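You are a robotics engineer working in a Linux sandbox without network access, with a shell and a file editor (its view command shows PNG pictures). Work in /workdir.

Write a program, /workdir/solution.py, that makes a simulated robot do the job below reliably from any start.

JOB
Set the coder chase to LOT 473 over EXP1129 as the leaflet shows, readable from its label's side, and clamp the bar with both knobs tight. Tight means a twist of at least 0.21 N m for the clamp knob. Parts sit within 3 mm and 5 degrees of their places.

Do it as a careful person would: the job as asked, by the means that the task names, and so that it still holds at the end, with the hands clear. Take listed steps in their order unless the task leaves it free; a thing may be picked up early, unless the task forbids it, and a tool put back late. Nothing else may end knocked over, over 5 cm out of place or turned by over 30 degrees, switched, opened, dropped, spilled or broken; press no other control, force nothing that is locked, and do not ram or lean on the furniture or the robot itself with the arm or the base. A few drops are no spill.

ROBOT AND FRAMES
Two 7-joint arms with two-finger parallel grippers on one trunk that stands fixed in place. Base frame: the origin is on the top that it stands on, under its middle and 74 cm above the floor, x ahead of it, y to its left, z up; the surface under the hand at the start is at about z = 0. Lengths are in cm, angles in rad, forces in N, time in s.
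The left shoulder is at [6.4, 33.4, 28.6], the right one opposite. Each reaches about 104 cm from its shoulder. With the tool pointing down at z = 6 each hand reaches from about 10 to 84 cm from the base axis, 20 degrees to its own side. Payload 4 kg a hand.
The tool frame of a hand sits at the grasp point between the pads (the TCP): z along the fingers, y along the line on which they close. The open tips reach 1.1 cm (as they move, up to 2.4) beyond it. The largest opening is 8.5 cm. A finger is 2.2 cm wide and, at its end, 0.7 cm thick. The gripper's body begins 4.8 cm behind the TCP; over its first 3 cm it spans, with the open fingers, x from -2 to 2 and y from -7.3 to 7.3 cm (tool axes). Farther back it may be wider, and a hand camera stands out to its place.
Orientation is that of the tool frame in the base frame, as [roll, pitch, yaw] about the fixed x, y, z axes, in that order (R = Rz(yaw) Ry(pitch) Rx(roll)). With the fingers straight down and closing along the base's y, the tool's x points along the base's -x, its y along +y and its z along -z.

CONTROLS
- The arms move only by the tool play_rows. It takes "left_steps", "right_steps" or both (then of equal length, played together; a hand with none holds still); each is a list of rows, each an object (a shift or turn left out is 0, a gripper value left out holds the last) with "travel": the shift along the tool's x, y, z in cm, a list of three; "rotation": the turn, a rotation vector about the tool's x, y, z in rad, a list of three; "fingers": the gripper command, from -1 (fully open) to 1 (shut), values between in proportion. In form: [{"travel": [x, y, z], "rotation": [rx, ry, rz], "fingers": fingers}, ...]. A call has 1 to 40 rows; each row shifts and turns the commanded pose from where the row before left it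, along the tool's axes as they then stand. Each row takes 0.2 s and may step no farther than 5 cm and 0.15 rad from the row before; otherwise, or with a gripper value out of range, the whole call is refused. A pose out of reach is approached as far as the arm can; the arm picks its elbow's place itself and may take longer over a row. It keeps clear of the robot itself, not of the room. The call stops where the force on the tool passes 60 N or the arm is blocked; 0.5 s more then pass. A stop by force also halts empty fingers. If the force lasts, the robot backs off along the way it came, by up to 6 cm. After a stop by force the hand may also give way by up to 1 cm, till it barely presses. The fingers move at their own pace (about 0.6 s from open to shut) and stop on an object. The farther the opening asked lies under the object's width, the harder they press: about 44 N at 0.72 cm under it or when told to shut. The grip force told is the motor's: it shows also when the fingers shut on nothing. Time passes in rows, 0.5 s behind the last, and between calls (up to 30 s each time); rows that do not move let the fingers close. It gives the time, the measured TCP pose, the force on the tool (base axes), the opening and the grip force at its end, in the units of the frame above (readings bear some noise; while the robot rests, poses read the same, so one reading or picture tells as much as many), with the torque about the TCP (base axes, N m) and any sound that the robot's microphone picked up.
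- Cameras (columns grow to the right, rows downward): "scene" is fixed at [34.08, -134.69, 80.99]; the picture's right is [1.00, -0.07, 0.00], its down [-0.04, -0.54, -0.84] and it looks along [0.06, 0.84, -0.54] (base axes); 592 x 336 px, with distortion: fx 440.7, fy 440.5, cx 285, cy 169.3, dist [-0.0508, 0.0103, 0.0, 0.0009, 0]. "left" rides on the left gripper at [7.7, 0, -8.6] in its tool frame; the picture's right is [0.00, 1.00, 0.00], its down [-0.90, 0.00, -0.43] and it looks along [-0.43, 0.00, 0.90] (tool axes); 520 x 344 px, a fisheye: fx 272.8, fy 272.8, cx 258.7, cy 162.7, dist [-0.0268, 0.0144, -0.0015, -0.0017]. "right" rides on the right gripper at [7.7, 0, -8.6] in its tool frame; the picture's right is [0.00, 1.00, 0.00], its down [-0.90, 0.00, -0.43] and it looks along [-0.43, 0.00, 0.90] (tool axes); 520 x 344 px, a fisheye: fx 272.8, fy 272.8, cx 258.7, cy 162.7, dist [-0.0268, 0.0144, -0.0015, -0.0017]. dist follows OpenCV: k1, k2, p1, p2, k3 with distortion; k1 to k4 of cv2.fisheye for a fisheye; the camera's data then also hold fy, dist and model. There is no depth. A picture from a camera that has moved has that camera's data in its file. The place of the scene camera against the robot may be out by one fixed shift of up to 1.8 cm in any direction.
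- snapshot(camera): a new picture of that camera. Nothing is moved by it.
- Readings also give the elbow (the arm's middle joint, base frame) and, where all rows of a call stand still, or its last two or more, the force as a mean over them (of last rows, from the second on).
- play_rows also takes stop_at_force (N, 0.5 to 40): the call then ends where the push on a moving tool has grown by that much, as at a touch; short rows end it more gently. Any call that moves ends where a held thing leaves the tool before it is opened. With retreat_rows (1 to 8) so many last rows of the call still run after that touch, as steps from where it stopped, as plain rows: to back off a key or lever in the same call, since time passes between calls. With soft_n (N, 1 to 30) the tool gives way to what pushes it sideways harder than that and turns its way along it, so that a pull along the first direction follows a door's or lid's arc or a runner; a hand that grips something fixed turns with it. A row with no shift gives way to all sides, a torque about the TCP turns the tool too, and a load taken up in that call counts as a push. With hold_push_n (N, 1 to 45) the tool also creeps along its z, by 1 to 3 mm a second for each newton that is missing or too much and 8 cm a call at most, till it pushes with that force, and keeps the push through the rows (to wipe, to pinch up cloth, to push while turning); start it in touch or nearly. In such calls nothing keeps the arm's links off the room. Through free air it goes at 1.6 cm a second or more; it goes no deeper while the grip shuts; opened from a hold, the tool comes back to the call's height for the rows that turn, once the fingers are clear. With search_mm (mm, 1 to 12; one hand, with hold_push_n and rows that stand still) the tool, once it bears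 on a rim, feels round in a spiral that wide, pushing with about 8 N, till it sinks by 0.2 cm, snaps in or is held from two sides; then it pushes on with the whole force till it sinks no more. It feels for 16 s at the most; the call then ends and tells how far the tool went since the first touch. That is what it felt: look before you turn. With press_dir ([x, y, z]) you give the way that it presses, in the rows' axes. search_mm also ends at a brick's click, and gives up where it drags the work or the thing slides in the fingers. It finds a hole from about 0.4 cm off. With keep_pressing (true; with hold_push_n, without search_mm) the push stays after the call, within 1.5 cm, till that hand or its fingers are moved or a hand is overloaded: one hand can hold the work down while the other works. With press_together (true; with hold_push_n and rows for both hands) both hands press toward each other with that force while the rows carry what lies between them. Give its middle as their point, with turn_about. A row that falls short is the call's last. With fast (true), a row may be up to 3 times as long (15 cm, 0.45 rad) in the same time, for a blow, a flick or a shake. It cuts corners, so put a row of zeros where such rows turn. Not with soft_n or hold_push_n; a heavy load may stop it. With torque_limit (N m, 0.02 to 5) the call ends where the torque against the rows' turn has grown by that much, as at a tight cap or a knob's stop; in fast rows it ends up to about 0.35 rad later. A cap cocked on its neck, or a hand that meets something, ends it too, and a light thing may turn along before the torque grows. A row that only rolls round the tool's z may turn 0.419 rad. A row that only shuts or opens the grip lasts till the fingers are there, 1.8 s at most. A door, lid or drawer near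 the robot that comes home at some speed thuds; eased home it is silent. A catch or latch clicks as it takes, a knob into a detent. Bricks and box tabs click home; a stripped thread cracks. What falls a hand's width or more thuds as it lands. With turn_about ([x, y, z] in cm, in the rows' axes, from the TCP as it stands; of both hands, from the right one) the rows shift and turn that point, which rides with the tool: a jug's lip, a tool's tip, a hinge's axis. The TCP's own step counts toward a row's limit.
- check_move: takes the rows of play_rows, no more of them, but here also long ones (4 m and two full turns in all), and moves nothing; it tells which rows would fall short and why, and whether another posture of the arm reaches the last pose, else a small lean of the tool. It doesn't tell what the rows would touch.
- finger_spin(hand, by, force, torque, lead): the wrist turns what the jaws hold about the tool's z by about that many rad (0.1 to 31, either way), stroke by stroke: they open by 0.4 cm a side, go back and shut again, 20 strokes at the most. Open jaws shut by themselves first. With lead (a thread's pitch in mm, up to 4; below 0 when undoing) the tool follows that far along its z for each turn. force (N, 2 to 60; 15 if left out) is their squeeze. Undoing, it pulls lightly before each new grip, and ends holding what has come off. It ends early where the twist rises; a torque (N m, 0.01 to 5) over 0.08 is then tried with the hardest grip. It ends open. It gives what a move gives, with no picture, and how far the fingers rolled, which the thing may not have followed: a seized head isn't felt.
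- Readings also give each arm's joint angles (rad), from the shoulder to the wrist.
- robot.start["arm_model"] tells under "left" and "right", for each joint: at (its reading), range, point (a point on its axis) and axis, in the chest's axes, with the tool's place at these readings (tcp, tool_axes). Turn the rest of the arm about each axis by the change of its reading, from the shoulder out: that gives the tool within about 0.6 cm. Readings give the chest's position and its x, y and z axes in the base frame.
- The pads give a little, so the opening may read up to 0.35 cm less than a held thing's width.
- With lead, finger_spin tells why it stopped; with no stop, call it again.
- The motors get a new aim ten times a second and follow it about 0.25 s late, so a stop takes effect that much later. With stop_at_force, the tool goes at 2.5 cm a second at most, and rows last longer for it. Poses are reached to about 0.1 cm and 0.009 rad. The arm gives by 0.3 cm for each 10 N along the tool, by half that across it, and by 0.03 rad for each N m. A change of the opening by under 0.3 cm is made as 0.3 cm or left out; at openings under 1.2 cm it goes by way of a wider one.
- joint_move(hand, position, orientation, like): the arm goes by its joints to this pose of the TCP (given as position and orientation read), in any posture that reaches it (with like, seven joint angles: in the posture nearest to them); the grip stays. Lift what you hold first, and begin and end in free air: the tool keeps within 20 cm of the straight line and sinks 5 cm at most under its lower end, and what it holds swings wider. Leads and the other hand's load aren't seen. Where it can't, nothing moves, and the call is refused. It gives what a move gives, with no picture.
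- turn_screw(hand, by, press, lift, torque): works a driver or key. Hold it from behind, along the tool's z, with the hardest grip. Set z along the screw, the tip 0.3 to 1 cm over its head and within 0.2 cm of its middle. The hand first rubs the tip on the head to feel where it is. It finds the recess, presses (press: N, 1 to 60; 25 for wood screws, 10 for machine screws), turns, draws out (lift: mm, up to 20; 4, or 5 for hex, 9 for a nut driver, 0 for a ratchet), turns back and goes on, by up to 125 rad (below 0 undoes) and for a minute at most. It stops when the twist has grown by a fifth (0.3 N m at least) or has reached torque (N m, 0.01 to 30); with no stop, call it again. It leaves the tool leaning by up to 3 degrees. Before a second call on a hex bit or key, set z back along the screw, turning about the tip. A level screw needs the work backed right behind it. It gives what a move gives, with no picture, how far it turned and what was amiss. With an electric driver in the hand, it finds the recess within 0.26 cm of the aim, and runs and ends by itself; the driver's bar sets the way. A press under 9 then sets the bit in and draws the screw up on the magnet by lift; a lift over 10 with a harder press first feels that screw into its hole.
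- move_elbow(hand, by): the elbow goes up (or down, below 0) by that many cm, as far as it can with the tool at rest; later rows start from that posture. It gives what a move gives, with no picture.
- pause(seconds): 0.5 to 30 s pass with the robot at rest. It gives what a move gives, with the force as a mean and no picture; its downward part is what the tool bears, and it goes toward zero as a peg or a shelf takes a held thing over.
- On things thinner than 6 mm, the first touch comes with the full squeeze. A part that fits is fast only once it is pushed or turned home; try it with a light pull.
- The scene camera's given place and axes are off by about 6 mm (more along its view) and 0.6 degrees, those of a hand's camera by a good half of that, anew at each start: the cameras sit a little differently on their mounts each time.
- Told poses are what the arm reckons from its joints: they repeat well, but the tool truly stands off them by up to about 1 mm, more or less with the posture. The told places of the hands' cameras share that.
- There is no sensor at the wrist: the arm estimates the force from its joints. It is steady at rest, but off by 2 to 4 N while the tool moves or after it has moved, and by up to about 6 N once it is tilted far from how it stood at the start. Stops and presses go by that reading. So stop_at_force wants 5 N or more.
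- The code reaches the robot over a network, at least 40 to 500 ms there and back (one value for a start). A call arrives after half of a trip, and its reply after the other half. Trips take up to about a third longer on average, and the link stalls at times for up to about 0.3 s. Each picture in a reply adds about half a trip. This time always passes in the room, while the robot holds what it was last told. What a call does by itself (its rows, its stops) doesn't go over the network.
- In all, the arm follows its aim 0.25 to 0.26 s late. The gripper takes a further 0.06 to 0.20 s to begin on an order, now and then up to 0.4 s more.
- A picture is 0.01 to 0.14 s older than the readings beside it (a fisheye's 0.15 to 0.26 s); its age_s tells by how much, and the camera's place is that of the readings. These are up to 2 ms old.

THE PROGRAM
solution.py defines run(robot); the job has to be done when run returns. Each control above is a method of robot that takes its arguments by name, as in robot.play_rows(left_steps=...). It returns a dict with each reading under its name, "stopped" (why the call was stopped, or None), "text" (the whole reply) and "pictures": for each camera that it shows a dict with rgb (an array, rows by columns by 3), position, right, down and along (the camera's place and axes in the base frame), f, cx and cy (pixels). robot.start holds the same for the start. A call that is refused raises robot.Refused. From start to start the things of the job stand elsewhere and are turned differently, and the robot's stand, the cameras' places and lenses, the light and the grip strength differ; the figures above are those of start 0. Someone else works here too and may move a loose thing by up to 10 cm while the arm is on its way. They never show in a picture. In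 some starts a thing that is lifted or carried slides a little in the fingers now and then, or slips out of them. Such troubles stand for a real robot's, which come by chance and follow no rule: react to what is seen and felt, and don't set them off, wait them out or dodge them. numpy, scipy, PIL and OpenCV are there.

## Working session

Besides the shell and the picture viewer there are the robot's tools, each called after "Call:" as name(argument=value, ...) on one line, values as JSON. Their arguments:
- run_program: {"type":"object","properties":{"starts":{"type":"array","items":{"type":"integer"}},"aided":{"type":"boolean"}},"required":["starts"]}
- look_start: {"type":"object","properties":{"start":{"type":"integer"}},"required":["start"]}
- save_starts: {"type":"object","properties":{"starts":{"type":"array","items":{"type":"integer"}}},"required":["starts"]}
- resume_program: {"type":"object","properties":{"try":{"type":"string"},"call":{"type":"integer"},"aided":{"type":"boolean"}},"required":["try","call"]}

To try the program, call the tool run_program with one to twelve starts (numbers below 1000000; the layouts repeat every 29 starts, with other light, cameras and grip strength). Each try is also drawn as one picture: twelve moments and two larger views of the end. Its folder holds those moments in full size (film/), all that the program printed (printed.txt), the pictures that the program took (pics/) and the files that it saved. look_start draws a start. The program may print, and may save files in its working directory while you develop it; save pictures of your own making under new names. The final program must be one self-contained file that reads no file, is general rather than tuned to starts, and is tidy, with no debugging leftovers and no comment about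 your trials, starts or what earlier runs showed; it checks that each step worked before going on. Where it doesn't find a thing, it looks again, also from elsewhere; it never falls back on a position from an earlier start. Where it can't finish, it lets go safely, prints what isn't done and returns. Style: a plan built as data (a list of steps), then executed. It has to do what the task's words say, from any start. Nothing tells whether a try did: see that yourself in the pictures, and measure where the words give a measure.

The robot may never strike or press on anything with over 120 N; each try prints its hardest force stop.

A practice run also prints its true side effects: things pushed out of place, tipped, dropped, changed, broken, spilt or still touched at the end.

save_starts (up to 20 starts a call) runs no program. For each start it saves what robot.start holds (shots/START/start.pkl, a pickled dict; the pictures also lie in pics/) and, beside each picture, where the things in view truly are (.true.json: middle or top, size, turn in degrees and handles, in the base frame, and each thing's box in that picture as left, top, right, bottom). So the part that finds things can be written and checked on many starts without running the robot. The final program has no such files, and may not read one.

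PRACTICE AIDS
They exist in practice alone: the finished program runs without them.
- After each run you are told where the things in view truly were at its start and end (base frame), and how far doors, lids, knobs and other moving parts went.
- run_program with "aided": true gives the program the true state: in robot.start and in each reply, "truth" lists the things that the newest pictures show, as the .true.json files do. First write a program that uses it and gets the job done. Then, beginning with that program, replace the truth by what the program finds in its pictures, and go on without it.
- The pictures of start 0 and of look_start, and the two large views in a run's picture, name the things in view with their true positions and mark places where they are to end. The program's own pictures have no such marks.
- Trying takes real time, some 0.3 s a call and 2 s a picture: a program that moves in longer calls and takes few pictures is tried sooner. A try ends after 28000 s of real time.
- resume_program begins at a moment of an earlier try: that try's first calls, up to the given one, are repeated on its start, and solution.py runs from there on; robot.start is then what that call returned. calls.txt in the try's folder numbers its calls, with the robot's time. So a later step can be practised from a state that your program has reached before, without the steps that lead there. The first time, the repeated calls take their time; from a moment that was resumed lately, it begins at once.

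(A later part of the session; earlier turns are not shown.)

```bash
cd /workdir; cat dev/p3_picture.py dev/p4_room.py
```

```text
# ---------------------------------------------------------------- pictures


class Picture:
    """A picture with its camera, and the solids that are known to stand in its view."""

    def __init__(self, data, blockers, tint=None):
        axes = np.array([data["right"], data["down"], data["along"]], float).T
        self.told = frame(data["position"], Rotation.from_matrix(axes).as_rotvec())
        self.pose = self.told
        self.focal, self.centre = np.array([data["f"], data["fy"]]), np.array([data["cx"], data["cy"]])
        self.lens, self.fisheye = np.array(data["dist"], float), data["model"] == "fisheye"
        self.blockers = list(blockers)
        self.rgb = data["rgb"].astype(np.float32)
        logs = np.log(cv2.GaussianBlur(self.rgb, (0, 0), 0.7) + 6)
        blue, light = logs[..., 2] - logs[..., 0], logs[..., 1]
        self.tint = self.bench_tint(blue, light) if tint is None else tint
        bench = (np.abs(blue - self.tint) < 0.07) & (light > 3.9)
        self.level = np.median(light[bench]) if bench.mean() > 0.02 else np.percentile(light, 65)
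        # Both are zero on the bench's blue top, whatever the light and the camera's colour cast.
        self.blue, self.light = blue - self.tint, light - self.level

    @staticmethod
    def bench_tint(blue, light):
        values = blue[(light > 3.9) & (blue < 1.0)]
        tint = np.percentile(values, 90)
        for _ in range(5):
            tint = np.median(values[np.abs(values - tint) <= 0.1])
        return tint

    @property
    def eye(self):
        return self.pose[:3, 3]

    def project(self, points, pose=None):
        pose = self.pose if pose is None else pose
        local = (points - pose[:3, 3]) @ pose[:3, :3]
        side, k = np.hypot(local[..., 0], local[..., 1]) + 1e-9, self.lens
        if self.fisheye:
            angle = np.arctan2(side, local[..., 2])
            radius = angle * np.polyval([k[3], k[2], k[1], k[0], 1], np.minimum(angle, 1.3) ** 2)
        else:
            slope = side / np.maximum(local[..., 2], 1e-3)
            radius = slope * np.polyval([k[4], k[1], k[0], 1], np.minimum(slope, 1.5) ** 2)
        return self.centre + self.focal * local[..., :2] * (radius / side)[..., None]

    def inside(self, pixels, border=3):
        size = np.array(self.rgb.shape[1::-1])
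        within = ((pixels > border) & (pixels < size - 1 - border)).all(axis=-1)
        return within & (np.linalg.norm(pixels - self.centre, axis=-1) < 1.05 * self.focal[0])

    def sees(self, points, also=()):
        seen = self.inside(self.project(points))
        for solid in (*self.blockers, *also):
            seen[seen] = ~solid.hides(self.eye, points[seen])
        return seen

    def sample(self, image, pixels):
        grid = pixels.astype(np.float32).reshape(-1, pixels.shape[-2], 2)
        values = cv2.remap(image, grid, None, cv2.INTER_LINEAR, borderMode=cv2.BORDER_REPLICATE)
        return values.reshape(pixels.shape[:-1] + image.shape[2:])

    def at(self, image, points):
        return self.sample(image, self.project(points))

    def exactly(self, image, points):
        """Like at, but smooth down to the least shift of the points."""
        return map_coordinates(image, np.moveaxis(self.project(points), -1, 0)[::-1], float, order=1, mode="nearest")

    def sharpness(self, points):
        """Pixels to the centimetre on a level face, along its most foreshortened way."""
        way = self.eye - points
        return self.focal[0] * way[..., 2] / (way * way).sum(axis=-1)


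def lattice(xs, ys, z=0.0):
    """Points in rows of equal y."""
    x, y = np.meshgrid(xs, ys)
    return np.stack([x, y, np.full(x.shape, z, float)], axis=-1)


def lattice_index(points, spots):
    """Rows and columns of the lattice points nearest to the spots."""
    index = np.round((spots - points[0, 0])[..., 1::-1] / (points[0, 1, 0] - points[0, 0, 0])).astype(int)
    return tuple(np.clip(index, 0, np.array(points.shape[:2]) - 1).T)


def span(half, step):
    count = round(half / step)
    return np.arange(-count, count + 1) * step


def blur(image, sigma):
    return cv2.GaussianBlur(np.asarray(image, np.float32), (0, 0), sigma)


def best_matches(layers, pattern, points, yaws, count=1, gap=6.0):
    """Where a pattern, turned by any of the yaws, answers most to maps that lie over a lattice of points.

    pattern(x, y) gives one weight for each map.  The result is a list of (score, pose), best first.
    """
    step = points[0, 1, 0] - points[0, 0, 0]
    local = lattice(span(pattern.radius, step), span(pattern.radius, step))
    best, best_yaw = np.full(points.shape[:2], -np.inf), np.zeros(points.shape[:2])
    for yaw in yaws:
        x, y, _ = np.moveaxis(local @ turn(yaw * UP), -1, 0)
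        weights = [np.asarray(w, np.float32) for w in pattern(x, y, yaw)]
        score = sum(cv2.filter2D(np.asarray(layer, np.float32), -1, w, borderType=cv2.BORDER_CONSTANT)
                    for layer, w in zip(layers, weights)) * step ** 2
        best_yaw[score > best] = yaw
        best = np.maximum(best, score)
    found = []
    for _ in range(count):
        index = np.unravel_index(best.argmax(), best.shape)
        found.append((best[index], flat(*points[index][:2], best_yaw[index])))
        best[np.linalg.norm(points - points[index], axis=-1) < gap] = -np.inf
    return found


def within(x, y, half_x, half_y, soft=0.25):
    """1 inside a rectangle about the origin, 0 outside, with a soft rim."""
    return np.clip((half_x - np.abs(x)) / soft + 0.5, 0, 1) * np.clip((half_y - np.abs(y)) / soft + 0.5, 0, 1)


def bench_shows(picture, points):
    """Whether the picture has the bench's colour at each point."""
    return (np.abs(picture.at(picture.blue, points)) < 0.12) & (picture.at(picture.light, points) > -0.7)


def mosaic(pictures, points, feature, also=()):
    """The mean of feature(picture) over the pictures that see each point, weighted by their sharpness."""
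    total, weight = 0.0, 0.0
    for picture in pictures:
        share = picture.sees(points, also) * np.maximum(picture.sharpness(points), 0) ** 2
        total, weight = total + share * feature(picture), weight + share
    return total / (weight + 1.0), np.sqrt(weight)


@dataclass
class Outline:
    """Points on a thing's edges, each with the way along its edge and the way in which a picture's value rises."""
    channel: str
    points: np.ndarray
    along: np.ndarray
    rising: np.ndarray
    least: float
    rim: bool = False
    either: bool = False

    @staticmethod
    def of(channel, sides, step, least, sign=1, rim=False):
        """From sides (a, b) that go anticlockwise round an area; sign is 1 where the value is higher outside.

        With sign 0 it may be higher on either side.  Of a rim, only the sides count behind which the camera sees the bench.
        """
        points, along = [], []
        for a, b in np.array(sides, float):
            length = np.linalg.norm(b - a)
            count = max(1, round(length / step))
            points += [a + (b - a) * (i + 0.5) / count for i in range(count)]
            along += [(b - a) / length] * count
        rising = (sign or 1) * np.cross(along, UP)
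        return Outline(channel, np.array(points), np.array(along), rising, least, rim, not sign)


def rectangle(x, y, z, half_x, half_y, trim=0.25):
    """Its four sides, without the corners."""
    corners = np.array([(x - half_x, y - half_y, z), (x + half_x, y - half_y, z),
                        (x + half_x, y + half_y, z), (x - half_x, y + half_y, z)])
    sides = []
    for a, b in zip(corners, np.roll(corners, -1, axis=0)):
        cut = trim * (b - a) / np.linalg.norm(b - a)
        sides.append((a + cut, b - cut))
    return sides


def circle(x, y, z, radius, count=16):
    corners = [(x + radius * math.cos(a), y + radius * math.sin(a), z) for a in np.linspace(0, 2 * math.pi, count + 1)]
    return list(zip(corners, corners[1:]))


@dataclass
class Sighting:
    """Where a picture shows the points of an outline; only the place across each edge counts."""
    picture: Picture
    points: np.ndarray
    pixels: np.ndarray
    across: np.ndarray
    sought: int

    def errors(self, pose, camera=None):
        return ((self.picture.project(apply(pose, self.points), camera) - self.pixels) * self.across).sum(axis=1)


def sight(picture, pose, outline, reach, own=()):
    """Looks for each point of the outline up to reach from where it should show."""
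    seen = picture.sees(apply(pose, outline.points), [Box(pose @ b.pose, b.half) for b in own])
    if outline.rim:
        seen &= ((apply(inverse(pose), picture.eye) - outline.points) * np.cross(outline.along, UP)).sum(axis=1) < 0
    points = outline.points[seen]
    if not len(points):
        return Sighting(picture, points, np.zeros((0, 2)), np.zeros((0, 2)), 0)
    pixels = picture.project(apply(pose, points))
    along, rising = (picture.project(apply(pose, points + 0.1 * way[seen])) - pixels
                     for way in (outline.along, outline.rising))
    along /= np.linalg.norm(along, axis=1, keepdims=True)
    across = along[:, ::-1] * (1, -1)
    scale = (across * rising).sum(axis=1)
    across *= np.sign(scale)[:, None]
    reaches = np.maximum(np.abs(scale) * 10 * reach, 1.5)[:, None]
    offsets = span(reaches.max() + 1.5, 0.25)
    line = pixels[:, None] + across[:, None] * offsets[:, None]
    image = getattr(picture, outline.channel)
    profile = sum(picture.sample(image, line + along[:, None] * s) for s in (-1, 0, 1)) / 3
    slope = np.gradient(cv2.GaussianBlur(profile, (9, 1), 2.0), axis=1) * 4
    slope = np.abs(slope) if outline.either else slope
    peak = (slope > np.roll(slope, 1, 1)) & (slope >= np.roll(slope, -1, 1)) & (np.abs(offsets) <= reaches)
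    worth = np.where(peak & (slope > outline.least), slope * (1 - 0.6 * (offsets / reaches) ** 2), 0)
    rows = np.flatnonzero(worth.max(axis=1) > 0)
    columns = worth[rows].argmax(axis=1)
    before, top, after = (slope[rows, columns + k] for k in (-1, 0, 1))
    found = offsets[columns] + 0.125 * (before - after) / (before - 2 * top + after)
    return Sighting(picture, points[rows], pixels[rows] + across[rows] * found[:, None], across[rows], len(points))


def nudged(pose, values):
    return pose @ frame(values[:3], values[3:6])


def best_fit(errors, spread, starts, weight):
    """The six values that make the errors least, sought from the best of some shifts; each counts in its spread."""
    start = min((np.r_[shift / (spread[:3] + 1e-9), 0, 0, 0] for shift in starts),
                key=lambda values: np.linalg.norm(errors(values)))
    return least_squares(lambda v: np.concatenate([v - 10, weight * errors(v - 10)]), start + 10, diff_step=0.002,
                         max_nfev=25).x - 10


def softened(errors, scale):
    """Errors that count less and less beyond the scale."""
    return np.sign(errors) * np.sqrt(np.log1p((errors / scale) ** 2))


def fit_outlines(pictures, pose, outlines, spread, reaches, own=()):
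    """The pose at which the outlines best meet the pictures' edges, and the share of each outline that does.

    spread says how far the pose may be off along and about its own axes.
    """
    spread, values = np.array(spread, float), np.zeros(6)
    for reach in reaches:
        groups = [[sight(p, nudged(pose, values * spread), outline, reach, own) for p in pictures]
                  for outline in outlines]

        def errors(v):
            moved = nudged(pose, v * spread)
            return np.concatenate([v] + [softened(s.errors(moved), max(4 * reach, 0.7)) for g in groups for s in g])
        values = least_squares(errors, values, max_nfev=15).x
    pose = nudged(pose, values * spread)
    met = [sum((np.abs(s.errors(pose)) < max(4 * reaches[-1], 1.0)).sum() for s in group)
           / max(sum(s.sought for s in group), 8) for group in groups]
    return pose, np.array(met)


def fit_mount(pictures, pose, outlines, own):
    """How a camera truly sits on its mount, from its pictures of one thing that stands on the bench.

    The result is the camera's correction, the thing's pose and the least share of its outlines that a picture meets.
    The arm may be a little off its told pose in each picture.
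    """
    spread = np.array([(0.4, 0.4, 0.4, 0.008, 0.008, 0.008), (1, 1, 0.03, 0.002, 0.002, 0.05)]
                      + [(0.06, 0.06, 0.06, 0.002, 0.002, 0.002)] * len(pictures))

    def poses(values):
        mount, moved, *offs = (nudged(np.eye(4), row) for row in values.reshape(-1, 6) * spread)
        return mount, pose @ moved, [picture.told @ off @ mount for picture, off in zip(pictures, offs)]

    def misses(values):
        _, thing, cameras = poses(values)
        return [np.concatenate([s.errors(thing, camera) for s in group]) for group, camera in zip(groups, cameras)]

    values = np.zeros(spread.size)
    for reach in (0.9, 0.6, 0.35, 0.2, 0.15):
        _, thing, cameras = poses(values)
        for picture, camera in zip(pictures, cameras):
            picture.pose = camera
        groups = [[sight(picture, thing, outline, reach, own) for outline in outlines] for picture in pictures]
        values = least_squares(lambda v: np.r_[v, softened(np.concatenate(misses(v)), max(4 * reach, 0.6))], values,
                               max_nfev=15).x
    met = [(np.abs(miss) < 1).sum() / max(sum(s.sought for s in group), 8)
           for miss, group in zip(misses(values), groups)]
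    return *poses(values)[:2], min(met)


# ---------------------------------------------------------------- the bench and what stands on it for good

REACHED = lattice(np.arange(-25, 100, 0.5), np.arange(-95, 95, 0.5))
SHEET_WIDTH, SHEET_HEIGHT, SHEET_LEAN, WALL_BEHIND = 42.0, 31.3, math.radians(29), 19.0
TRAY_HALF, TRAY_TOP = (7.5, 5.3), 2.7


def sheet_of(leaflet):
    """The leaflet's sheet: x along its foot, y up its face."""
    return leaflet @ frame(rotvec=(math.pi / 2 - SHEET_LEAN, 0, 0))


def leaflet_solids(leaflet):
    """The sheet and its prop."""
    half = SHEET_WIDTH / 2 + 0.4
    return [box(sheet_of(leaflet), (-half, -0.4, -1.5), (half, SHEET_HEIGHT, 0.4)),
            box(leaflet, (-half, 0, -1), (half, WALL_BEHIND, 0.5)), box(leaflet, (-half, 9, 0), (half, WALL_BEHIND, 14))]


def find_wall(pictures, leaflet):
    """The back of the bench, where its blue top ends behind the leaflet."""
    sides = [((55, 0, 0), (24, 0, 0)), ((-24, 0, 0), (-55, 0, 0))]
    wall, _ = fit_outlines(pictures, leaflet @ frame((0, WALL_BEHIND, 0)), [Outline.of("blue", sides, 2, 0.02, -1)],
                           (0, 3, 0, 0, 0, 0.1), (8, 4, 2))
    return wall


def find_leaflet(pictures):
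    """The leaflet by its foot, a pale edge of its width on the blue top, and by the printed sheet above that."""
    def slope(picture, axis):
        paleness = np.clip(-picture.at(picture.blue, REACHED), 0.1, 0.3) * (picture.at(picture.light, REACHED) > -0.4)
        return np.gradient(blur(paleness, 1.2), axis=axis)

    def foot(x, y, yaw):
        along = 3 * within(x, y, SHEET_WIDTH / 2, 1.0) - 2 * within(x, y, SHEET_WIDTH / 2 + 8, 1.0)
        beside = within(np.abs(x) - SHEET_WIDTH / 2 - 5, y - 5, 3, 3) - 0.5 * within(x, y - 4, SHEET_WIDTH / 2, 2)
        return -math.sin(yaw) * along, math.cos(yaw) * along, 0.04 * beside
    foot.radius = SHEET_WIDTH / 2 + 10

    def printed(leaflet):
        face = apply(sheet_of(leaflet), lattice(span(19.5, 0.75), np.arange(1.5, 27, 0.75)))
        paper, seen = mosaic(pictures, face, lambda p: p.at(p.blue, face) < -0.2)
        ink, _ = mosaic(pictures, face, lambda p: p.at(np.abs(p.light - blur(p.light, 3)), face) > 0.1)
        return paper[seen > 2].mean() * min(ink[seen > 2].mean() / 0.15, 1) if (seen > 2).mean() > 0.3 else 0

    lean, half = sheet_of(np.eye(4)), SHEET_WIDTH / 2
    outlines = []
    for side in (((-half, 0, 0), (half, 0, 0)), ((half, 1, 0), (half, 16, 0)), ((-half, 16, 0), (-half, 1, 0))):
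        level = Outline.of("blue", [side], 1.5, 0.04)
        outlines.append(Outline("blue", *(apply(lean, v) for v in (level.points, level.along, level.rising)), 0.04))
    layers = [mosaic(pictures, REACHED, lambda p: slope(p, axis))[0] for axis in (1, 0)]
    layers.append(mosaic(pictures, REACHED, lambda p: bench_shows(p, REACHED))[0] > 0.15)
    best, leaflet = 0.1, None
    for _, pose in best_matches(layers, foot, REACHED, np.radians(np.arange(0, 360, 2)), count=30):
        if printed(pose) > 0.6:
            pose, met = fit_outlines(pictures, pose, outlines, (5, 2, 0, 0, 0, 0.1), (6, 3, 1.5))
            score = printed(pose) * met[0] * (met[1] + met[2]) / 2
            if score > best:
                best, leaflet = score, pose
    D('leaflet', best)  #D
    return leaflet


def find_trays(pictures):
    """The wooden trays, which hold spare type that is to be left alone."""
    points = REACHED + TRAY_TOP * UP

    def wood(picture):
        return (picture.at(picture.blue, points) < -0.6) & (picture.at(picture.light, points) > -1.0)

    def board(x, y, yaw):
        return [2 * within(x, y, *TRAY_HALF) - within(x, y, TRAY_HALF[0] + 1.5, TRAY_HALF[1] + 1.5)]
    board.radius = 12

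    found = best_matches([mosaic(pictures, points, wood)[0]], board, points, np.radians(np.arange(0, 180, 2)), 4, 12)
    return [pose for score, pose in found if score > 55]
```

```bash
cd /workdir; cat dev/p5_parts.py
```

```text
# ---------------------------------------------------------------- the parts
# Each part's pose has its origin in the middle of its top face.  The chase's x runs along its rows and its label
# lies toward -y; a block's sign stands upright toward +y.

CHASE_HALF, CHASE_TOP = (12.03, 5.25), 2.7
PITCH, ROW_OFFSET, POCKET_HALF = 2.25, 2.6, (0.76, 0.95)
LABEL_Y, LABEL_HALF = -4.52, (4.44, 0.45)
STUD_X, SHOULDER, STUD_TIP = 10.2, 1.5, 4.0
HEAD_HALF, SHANK_HALF, HEAD_HEIGHT, TYPE_HEIGHT = (1.0, 1.4), (0.75, 0.95), 1.5, 3.8
BAR_HALF, BAR_HEIGHT, BAR_HOLE = (11.8, 1.5), 1.0, 0.4
KNOB_RADIUS, KNOB_HEIGHT, KNOB_BORE = 1.6, 1.9, 0.55

# How the parts rest on a spot of the bench.  A block that is not upright counts as a part of the kind "fallen".
UPRIGHT = {"type": frame((0, 0, TYPE_HEIGHT)), "bar": frame((0, 0, BAR_HEIGHT)), "knob": frame((0, 0, KNOB_HEIGHT))}
LYING = [frame((0, -TYPE_HEIGHT / 2, HEAD_HALF[1]), (math.pi / 2, 0, 0)),
         frame((TYPE_HEIGHT / 2, 0, HEAD_HALF[0]), (0, math.pi / 2, 0))]
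ON_ITS_HEAD = frame(rotvec=(math.pi, 0, 0))
POCKETS = [(row, column) for row in (0, 1) for column in range(7)]

# The white signs, as strokes through points (x, y, x, y, ...) on the top face, in 0.1 mm.  F, 5 and 8 are spare type.
UNDERLINE = (-55, -92, 55, -92)
SIGNS = {
    "L": [(-39, 75, -41, -50, 42, -50)],
    "O": [(-15, 72, -44, 48, -51, -2, -32, -42, 7, -53, 41, -33, 52, 16, 39, 57, 9, 72)],
    "T": [(-51, 71, 51, 71), (0, 71, 0, -53)],
    "E": [(44, 71, -46, 72, -47, -50, 49, -50), (-40, 12, 38, 11)],
    "X": [(-42, 74, 45, -52), (40, 74, -46, -54)],
    "P": [(-44, -54, -47, 71, 18, 70, 44, 56, 45, 20, 20, 1, -40, 0)],
    "F": [(44, 74, -40, 72, -37, -54), (-36, 4, 42, 4)],
    "1": [(-38, 54, 3, 74, 0, -40), (-38, -51, 38, -51)],
    "2": [(-34, 49, -20, 67, 9, 71, 34, 59, 35, 26, -23, -25, -38, -52, 41, -51)],
    "3": [(-35, 51, -16, 70, 23, 67, 37, 45, 17, 11, -4, 10, 15, 11, 41, -20, 27, -48, -13, -52, -38, -31)],
    "4": [(25, -52, 23, 81, -51, -19, 46, -23)],
    "5": [(35, 73, -29, 74, -34, 15, 12, 25, 36, 11, 40, -28, 17, -50, -16, -50, -37, -32)],
    "7": [(-39, 70, 41, 70, -5, -12, -14, -54)],
    "8": [(-21, 19, -39, 57, -23, 78, 10, 82, 35, 65, 24, 22, -19, 21, -40, -13, -28, -37, 0, -50, 30, -40, 43, -10,
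           19, 22)],
    "9": [(41, 10, -14, -1, -34, 16, -33, 55, -9, 71, 19, 68, 35, 48, 37, -21, 18, -48, -12, -52, -32, -39)],
}
STROKE, UNDERLINE_STROKE = 0.148, 0.097


@dataclass(eq=False)
class Part:
    kind: str
    pose: np.ndarray
    sign: str = ""
    match: float = 0.0
    sharpness: float = 0.0
    placed: bool = False
    look: np.ndarray = None

    def __str__(self):
        return "the fallen block" if self.kind == "fallen" else f"the {self.kind} {self.sign}".strip()

    def likes(self, pose):
        """The poses at which it is just as it is at the given one."""
        count = {"type": 1, "fallen": 2, "bar": 2, "knob": 12}[self.kind]
        return [pose @ flat(0, 0, 2 * math.pi * i / count) for i in range(count)]

    def boxes(self):
        """Its shape, in its own axes."""
        own = np.eye(4)
        if self.kind in ("type", "fallen"):
            return [box(own, (-HEAD_HALF[0], -HEAD_HALF[1], -HEAD_HEIGHT), (*HEAD_HALF, 0)),
                    box(own, (-SHANK_HALF[0], -SHANK_HALF[1], -TYPE_HEIGHT), (*SHANK_HALF, -HEAD_HEIGHT))]
        if self.kind == "bar":
            return [box(own, (-BAR_HALF[0], -BAR_HALF[1], -BAR_HEIGHT), (*BAR_HALF, 0))]
        if self.kind == "knob":
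            return [box(flat(0, 0, yaw), (-1.4, -0.8, -KNOB_HEIGHT), (1.4, 0.8, 0)) for yaw in (0, 1.05, 2.1)]
        return [box(own, (-CHASE_HALF[0], -CHASE_HALF[1], -CHASE_TOP), (*CHASE_HALF, -0.02)),
                *(box(own, (x - 0.6, -0.6, 0), (x + 0.6, 0.6, STUD_TIP)) for x in (-STUD_X, STUD_X))]

    def solids(self):
        return [Box(self.pose @ b.pose, b.half) for b in self.boxes()]

    def face(self):
        """Points spread over the middle of its top."""
        return apply(self.pose, lattice(span(0.8, 0.2), span(0.8, 0.2)).reshape(-1, 3))

    def balls(self, pose):
        """Balls (x, y, z, radius) that cover it while it is carried at that pose."""
        if self.kind in ("type", "fallen"):
            balls = np.array([(0, y, -0.8, 1.25) for y in (-0.55, 0.55)] + [(0, 0, -2.7, 1.1)])
        elif self.kind == "bar":
            balls = np.array([(x, y, -0.4, 0.75) for x in span(11.2, 1.4) for y in (-0.85, 0.85)])
        else:
            balls = np.array([(0.7 * math.cos(a), 0.7 * math.sin(a), -0.95, 0.95) for a in span(2.4, 1.2)])
        return np.c_[apply(pose, balls[:, :3]), balls[:, 3]]


def pocket_place(pocket):
    """Where a block's top is when it sits in that pocket, in the chase's axes; row 0 is the upper line."""
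    row, column = pocket
    return frame(((column - 3) * PITCH, ROW_OFFSET * (1 - 2 * row), HEAD_HEIGHT))


# ---------------------------------------------------------------- finding the parts

FACE = lattice(span(1.6, 0.05), span(1.6, 0.05))


def stroke_cover(stroke, half_width):
    points = np.reshape(stroke, (-1, 2)) / 100
    distance = np.min([rod((*a, 0), (*b, 0), half_width).distance(FACE) for a, b in zip(points, points[1:])], axis=0)
    return np.clip(0.5 - distance / 0.05, 0, 1)


SIGN_IMAGES = {sign: np.max([stroke_cover(s, STROKE) for s in strokes] + [stroke_cover(UNDERLINE, UNDERLINE_STROKE)],
                            axis=0).astype(np.float32) for sign, strokes in SIGNS.items()}


def normalised(rows):
    rows = rows - rows.mean(axis=-1, keepdims=True)
    return rows / (np.linalg.norm(rows, axis=-1, keepdims=True) + 1e-6)


def sign_bank():
    """Every sign at every 10 degrees, as rows to be compared with a round patch."""
    disc = np.linalg.norm(FACE[::2, ::2], axis=-1) < 1.32
    names, rows = [], []
    for (sign, image), degrees in itertools.product(SIGN_IMAGES.items(), range(0, 360, 10)):
        turned = cv2.warpAffine(blur(image, 2.6), cv2.getRotationMatrix2D((32, 32), -degrees, 1), image.shape)
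        names.append((sign, math.radians(degrees)))
        rows.append(turned[::2, ::2][disc])
    return disc, names, normalised(np.array(rows))


def face_look(picture, pose, points=FACE):
    """The picture's values at points on a block's top."""
    return picture.exactly(picture.rgb[..., 1], apply(pose, points))


def fit_sign(picture, pose, sign, spread, look=None, starts=((0, 0, 0),)):
    """The pose near the given one at which the sign best matches the picture, and how well it does (up to 1).

    Gloss and shadows on the face don't count.  look is the same face from an earlier picture, if there is one; where
    that shows the block to be just where it was, the pose stays.
    """
    spread = np.array(spread, float)
    used = within(FACE[..., 0], FACE[..., 1], HEAD_HALF[0] - 0.15, HEAD_HALF[1] - 0.2) > 0.5
    used &= np.indices(used.shape).sum(axis=0) % 2 == 0
    seen = picture.sees(apply(pose, FACE[used]))
    if seen.mean() < 0.6:
        return pose, 0.0
    known = look is not None
    if not known:
        look = blur(SIGN_IMAGES[sign], 0.6 + 17 * np.linalg.norm(pose[:3, 3] - picture.eye) / picture.focal[0])
    points, look = FACE[used][seen], look[used][seen]
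    x, y = points[:, :2].T
    shades = [x ** i * y ** j for i in range(4) for j in range(4 - i)]
    basis = np.linalg.qr(np.array(shades + [look, look * x, look * y]).T)[0]
    shading, strokes = basis[:, :len(shades)], basis[:, len(shades):]

    def unexplained(values):
        shown = face_look(picture, nudged(pose, values * spread), points)
        shown = normalised(shown - shading @ (shown @ shading))
        return shown - strokes @ (shown @ strokes) * (shown @ look > 0)

    values = best_fit(unexplained, spread, starts, 70)
    stayed, moved = (math.sqrt(max(1 - np.linalg.norm(unexplained(v)) ** 2, 0)) for v in (np.zeros(6), values))
    return (pose, stayed) if known and stayed > moved - 0.01 else (nudged(pose, values * spread), moved)


def read_block(picture, spot, bank):
    """The standing block whose sign shows at about that spot."""
    disc, names, rows = bank
    patch = picture.at(picture.rgb[..., 1].copy(), lattice(span(2.4, 0.1), span(2.4, 0.1)) + spot)
    strokes = cv2.morphologyEx(patch, cv2.MORPH_TOPHAT, cv2.getStructuringElement(cv2.MORPH_ELLIPSE, (9, 9)))
    windows = np.lib.stride_tricks.sliding_window_view(strokes[3:-3, 3:-3], disc.shape)
    scores = normalised(windows[..., disc]) @ rows.T
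    red = np.median(picture.at(picture.blue, lattice(span(0.8, 0.1), span(0.8, 0.1)) + spot)) < -0.5
    scores[..., [sign.isalpha() != red for sign, _ in names]] = -1
    tried, best = [], Part("type", frame(spot))
    for index in np.argsort(-scores.max(axis=(0, 1)))[:40]:
        sign, yaw = names[index]
        row, column = np.unravel_index(scores[..., index].argmax(), scores.shape[:2])
        if len(tried) == 4 or scores[row, column, index] < 0.5:
            break
        if not any(sign == s and abs(wrap(yaw - y)) < 0.6 for s, y in tried):
            tried.append((sign, yaw))
            start = flat(spot[0] + 0.1 * (column - 5), spot[1] + 0.1 * (row - 5), yaw, spot[2])
            pose, match = fit_sign(picture, start, sign, (0.3, 0.3, 0, 0, 0, 0.2))
            if match > best.match:
                best = Part("type", pose, sign, match, picture.sharpness(spot))
    return best


def area_in_view(picture, z, step, reach=42):
    """A lattice at that height round the point below the camera."""
    return lattice(span(reach, step) + picture.eye[0], span(reach, step) + picture.eye[1], z)


def peaks(values, points, least, gap):
    """The points at which the values are highest within the gap, best first."""
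    size = 2 * round(gap / (points[0, 1, 0] - points[0, 0, 0])) + 1
    top = (values >= cv2.dilate(values, np.ones((size, size), np.uint8))) & (values > least)
    return points[top][np.argsort(-values[top])]


def find_blocks(picture, bank):
    """The standing blocks that a picture shows: a bright spot of fine strokes, not blue, within a darker rim."""
    points = area_in_view(picture, TYPE_HEIGHT, 0.15, min(42, 1.4 * picture.eye[2]))
    light = picture.at(picture.light, points)
    spot = blur(light, 3.0) - blur(light, 6.0)
    strokes = blur(np.maximum(light - blur(light, 2.0), 0), 3.0)
    likely = np.sqrt(np.maximum(spot * strokes, 0)) * (blur(picture.at(picture.blue, points), 3.0) < -0.1)
    spots = peaks(likely * (picture.sharpness(points) > 4.5), points, 0.03, 1.0)
    spots = [spot for spot in spots[:120] if picture.sees(spot + lattice((-1.1, 1.1), (-1.1, 1.1))).all()]
    return [block for block in (read_block(picture, spot, bank) for spot in spots[:40]) if block.match > 0.89]


def cast(points, eye, z=0.0):
    """Where the lines of sight through the points cross that height."""
    return eye + (points - eye) * (eye[2] - z) / (eye[2] - points[..., 2:])


def silhouette(pose, eye, points):
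    """What a block at that pose hides from the eye of a lattice of points on the bench."""
    image, step = np.zeros(points.shape[:2], np.float32), points[0, 1, 0] - points[0, 0, 0]
    for solid in Part("type", pose).solids():
        corners = cast(apply(solid.pose, (solid.half - 0.05) * list(itertools.product((-1, 1), repeat=3))), eye)
        cv2.fillConvexPoly(image, cv2.convexHull(np.int32(16 * (corners - points[0, 0])[:, :2] / step)), 1, shift=4)
    return image


def blot_at(picture, spot, known):
    """A lattice on the bench behind a spot, what the red or black thing there covers of it, and what is seen of it."""
    points = lattice(span(5, 0.0625), span(5, 0.0625)) + cast(spot, picture.eye)
    blue, seen = picture.at(picture.blue, points), picture.sees(points, [solid.grown(0.25) for solid in known])
    share = np.clip(blue / np.clip(np.median(blue[72:89, 72:89]), -1.0, -0.15), 0, 1)
    blot = cv2.morphologyEx(np.float32(share * seen), cv2.MORPH_CLOSE, np.ones((11, 11)))
    labels = cv2.connectedComponents(cv2.morphologyEx(np.uint8(blot > 0.5), cv2.MORPH_OPEN, np.ones((7, 7))))[1]
    middle = np.bincount(labels[68:93, 68:93].ravel(), minlength=2)[1:].argmax() + 1
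    return points, np.clip(2 * blot * cv2.dilate(np.uint8(labels == middle), np.ones((9, 9))) - 0.5, 0, 1) * seen, seen


def fit_silhouettes(pictures, spot, known, rests):
    """The block, resting in one of these ways, whose outline best matches what the pictures show at that spot."""
    views = [(picture.eye, *blot_at(picture, spot, known)) for picture in pictures]

    def mismatch(values, rest):
        wrong, whole = 0.0, 1.0
        for eye, points, blot, seen in views:
            cover = silhouette(flat(*values) @ rest, eye, points)
            hidden = 0.15 * (cover * ~seen).sum()
            wrong += np.abs(cover * seen - blot).sum() + hidden
            whole += np.maximum(cover * seen, blot).sum() + hidden
        return wrong / whole

    fits = []
    for rest in rests:
        starts = sorted(((*spot[:2], yaw) for yaw in span(3, 0.25)), key=lambda values: mismatch(values, rest))
        for start in (starts[0], next(start for start in starts if abs(wrap(start[2] - starts[0][2])) > 1.2),
                      np.add(starts[0], (0, 0, math.pi))):
            simplex = start + np.vstack([np.zeros(3), np.diag((0.4, 0.4, 0.2))])
            fit = minimize(mismatch, start, (rest,), "Nelder-Mead", options={"initial_simplex": simplex, "maxfev": 70})
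            fits.append(Part("fallen", flat(*fit.x) @ rest, match=1 - fit.fun))
    D('  silhouette', spot[:2], np.array([fit.match for fit in fits]))  #D
    return max(fits, key=lambda part: part.match)


def find_fallen(picture, known):
    """Where blocks may have fallen: red or black blots of about that shape on the bench, beside the known solids."""
    points = area_in_view(picture, 0, 0.2, min(42, 1.2 * picture.eye[2]))
    dark = (picture.at(picture.blue, points) < -0.1) & (picture.at(picture.light, points) < -0.45)
    dark[dark] = picture.sees(points[dark], [s.grown(0.25) for s in known]) & (picture.sharpness(points[dark]) > 5)
    count, labels = cv2.connectedComponents(cv2.morphologyEx(np.uint8(dark), cv2.MORPH_OPEN, np.ones((4, 4))))
    blots = [points[labels == label] for label in range(1, count)]
    spots = [cast(blot.mean(axis=0), picture.eye, 1.5) for blot in blots if 4 < len(blot) * 0.2 ** 2 < 24]
    return [spot for spot in spots if fit_silhouettes([picture], spot, known, (*LYING, ON_ITS_HEAD)).match > 0.7]


def chase_outlines(filled):
    pockets = [side for pocket in POCKETS if pocket not in filled
               for side in rectangle(*pocket_place(pocket)[:2, 3], 0, *POCKET_HALF)]
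    return [Outline.of("light", pockets, 0.4, 0.06), Outline.of("blue", rectangle(0, 0, 0, *CHASE_HALF), 0.8, 0.025, rim=True),
            Outline.of("blue", rectangle(0, LABEL_Y, 0, *LABEL_HALF, 0.15), 0.6, 0.04, -1)]


def find_chase(pictures):
    """The chase by its two rows of dark pockets or heads on a grey plate, and how well it shows (100 is plainly)."""
    points = REACHED + CHASE_TOP * UP

    def dark(picture):
        return np.clip(picture.at(blur(picture.light, 9) - picture.light, points), -0.3, 0.3)

    def grey(picture):
        return np.abs(picture.at(picture.blue, points) + 0.3) < 0.18

    def plate(x, y, yaw):
        rows, top = within(x, np.abs(y) - ROW_OFFSET, 3.5 * PITCH, POCKET_HALF[1]), within(x, y, *CHASE_HALF)
        around = within(x, y, CHASE_HALF[0] + 1.5, CHASE_HALF[1] + 1.5)
        return 4 * (rows - top * rows.sum() / top.sum()), 0.5 * (2 * top - around - rows)
    plate.radius = 15.5

    layers = [mosaic(pictures, points, feature)[0] for feature in (dark, grey)]
    score, pose = best_matches(layers, plate, points, np.radians(np.arange(0, 180, 2)))[0]
    return label_in_front(pictures, raised(pose, CHASE_TOP)), score


def label_in_front(pictures, pose):
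    """The chase's pose, turned half round if its blue label shows on the other side."""
    def blueness(way):
        strip = apply(way, lattice(span(LABEL_HALF[0], 0.2), span(0.8, 0.2) + LABEL_Y))
        return mosaic(pictures, strip, lambda p: np.clip(p.at(p.blue, strip) - 0.08, 0, 0.2))[0].mean()

    return max((pose @ flat(0, 0, yaw) for yaw in (0, math.pi)), key=blueness)


BAR_RIM = Outline.of("blue", rectangle(0, 0, 0, *BAR_HALF), 0.7, 0.02, rim=True)
BAR_EDGES = Outline.of("light", rectangle(0, 0, 0, *BAR_HALF), 0.5, 0.03, 0, rim=True)
BAR_HOLES = Outline.of("light", circle(-STUD_X, 0, 0, BAR_HOLE) + circle(STUD_X, 0, 0, BAR_HOLE), 1, 0.04)


def find_bar(pictures, also):
    """The bar: a grey strip of its size on the blue top."""
    points = REACHED + BAR_HEIGHT * UP

    def grey(picture):
        return 2.0 * ((np.abs(picture.at(picture.blue, points) + 0.3) < 0.18) & (picture.at(picture.light, points) > -0.5)) - 1

    def strip(x, y, yaw):
        return [2 * within(x, y, *BAR_HALF) - within(x, y, BAR_HALF[0] + 1.5, BAR_HALF[1] + 1.3)]
    strip.radius = 14

    layer = mosaic(pictures, points, grey, also)[0]
    score, pose = best_matches([layer], strip, points, np.radians(np.arange(0, 180, 2)))[0]
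    return raised(pose, BAR_HEIGHT), score


def fit_knob(picture, pose, spread, starts):
    """The pose near the given one at which the knob's brass bore best matches the picture, and how well it does."""
    spread, points = np.array(spread, float), FACE[::2, ::2].reshape(-1, 3)
    points = points[np.linalg.norm(points, axis=1) < 1.05]
    look = normalised(np.clip(np.linalg.norm(points, axis=1) - KNOB_BORE, -0.15, 0.15))

    def unexplained(values):
        return normalised(np.clip(picture.exactly(picture.blue, apply(nudged(pose, values * spread), points)),
                                  -0.3, 0.5)) - look

    values = best_fit(unexplained, spread, starts, 25)
    return nudged(pose, values * spread), 1 - np.linalg.norm(unexplained(values)) ** 2 / 2


def find_knobs(picture, also):
    """The knobs that a picture shows: round spots of a deeper blue than the bench's, with a brass bore."""
    points = area_in_view(picture, KNOB_HEIGHT - 0.4, 0.2, min(42, 1.4 * picture.eye[2]))
    deep = picture.at(picture.blue, points) > 0.25
    starts, knobs = lattice(span(1, 0.2), span(1, 0.2)).reshape(-1, 3), []
    for spot in peaks(blur(deep, 4.0) * (picture.sharpness(points) > 3.5), points, 0.45, 2.0):
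        if picture.sees(spot + lattice((-1, 1), (-1, 1)), also).all():
            pose, match = fit_knob(picture, frame((*spot[:2], KNOB_HEIGHT)), (0.3, 0.3, 0, 0, 0, 0), starts)
            knobs.append(Part("knob", pose, "", match, picture.sharpness(spot)))
    return [knob for knob in knobs if knob.match > 0.6]


def fit_part(picture, part, pose, spread):
    """The part's pose in a picture from close by, and whether it truly shows there.

    spread says how far the given pose may be off along and about the part's own axes.
    """
    steps = [span(2.5 * s, 0.15) if s > 0.12 else [0] for s in spread[:3]]
    starts = list(itertools.product(*steps))
    if part.kind == "fallen":
        return pose, True
    if part.kind == "type":
        pose, match = fit_sign(picture, pose, part.sign, spread, part.look, starts)
    elif part.kind == "knob":
        pose, match = fit_knob(picture, pose, spread, starts)
    else:
        reaches = [reach for reach in (1.2, 0.6, 0.3, 0.15) if reach <= 2 * max(spread[1], spread[2] / 2, 0.15)]
        pose, met = fit_outlines([picture], pose, [BAR_RIM, BAR_EDGES, BAR_HOLES], spread, reaches)
        D('  bar met', met)  #D
        match = max(met[:2])
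    D('  fit', part.kind, part.sign, match)  #D
    return pose, match > {"type": 0.85, "knob": 0.8, "bar": 0.65}[part.kind]
```

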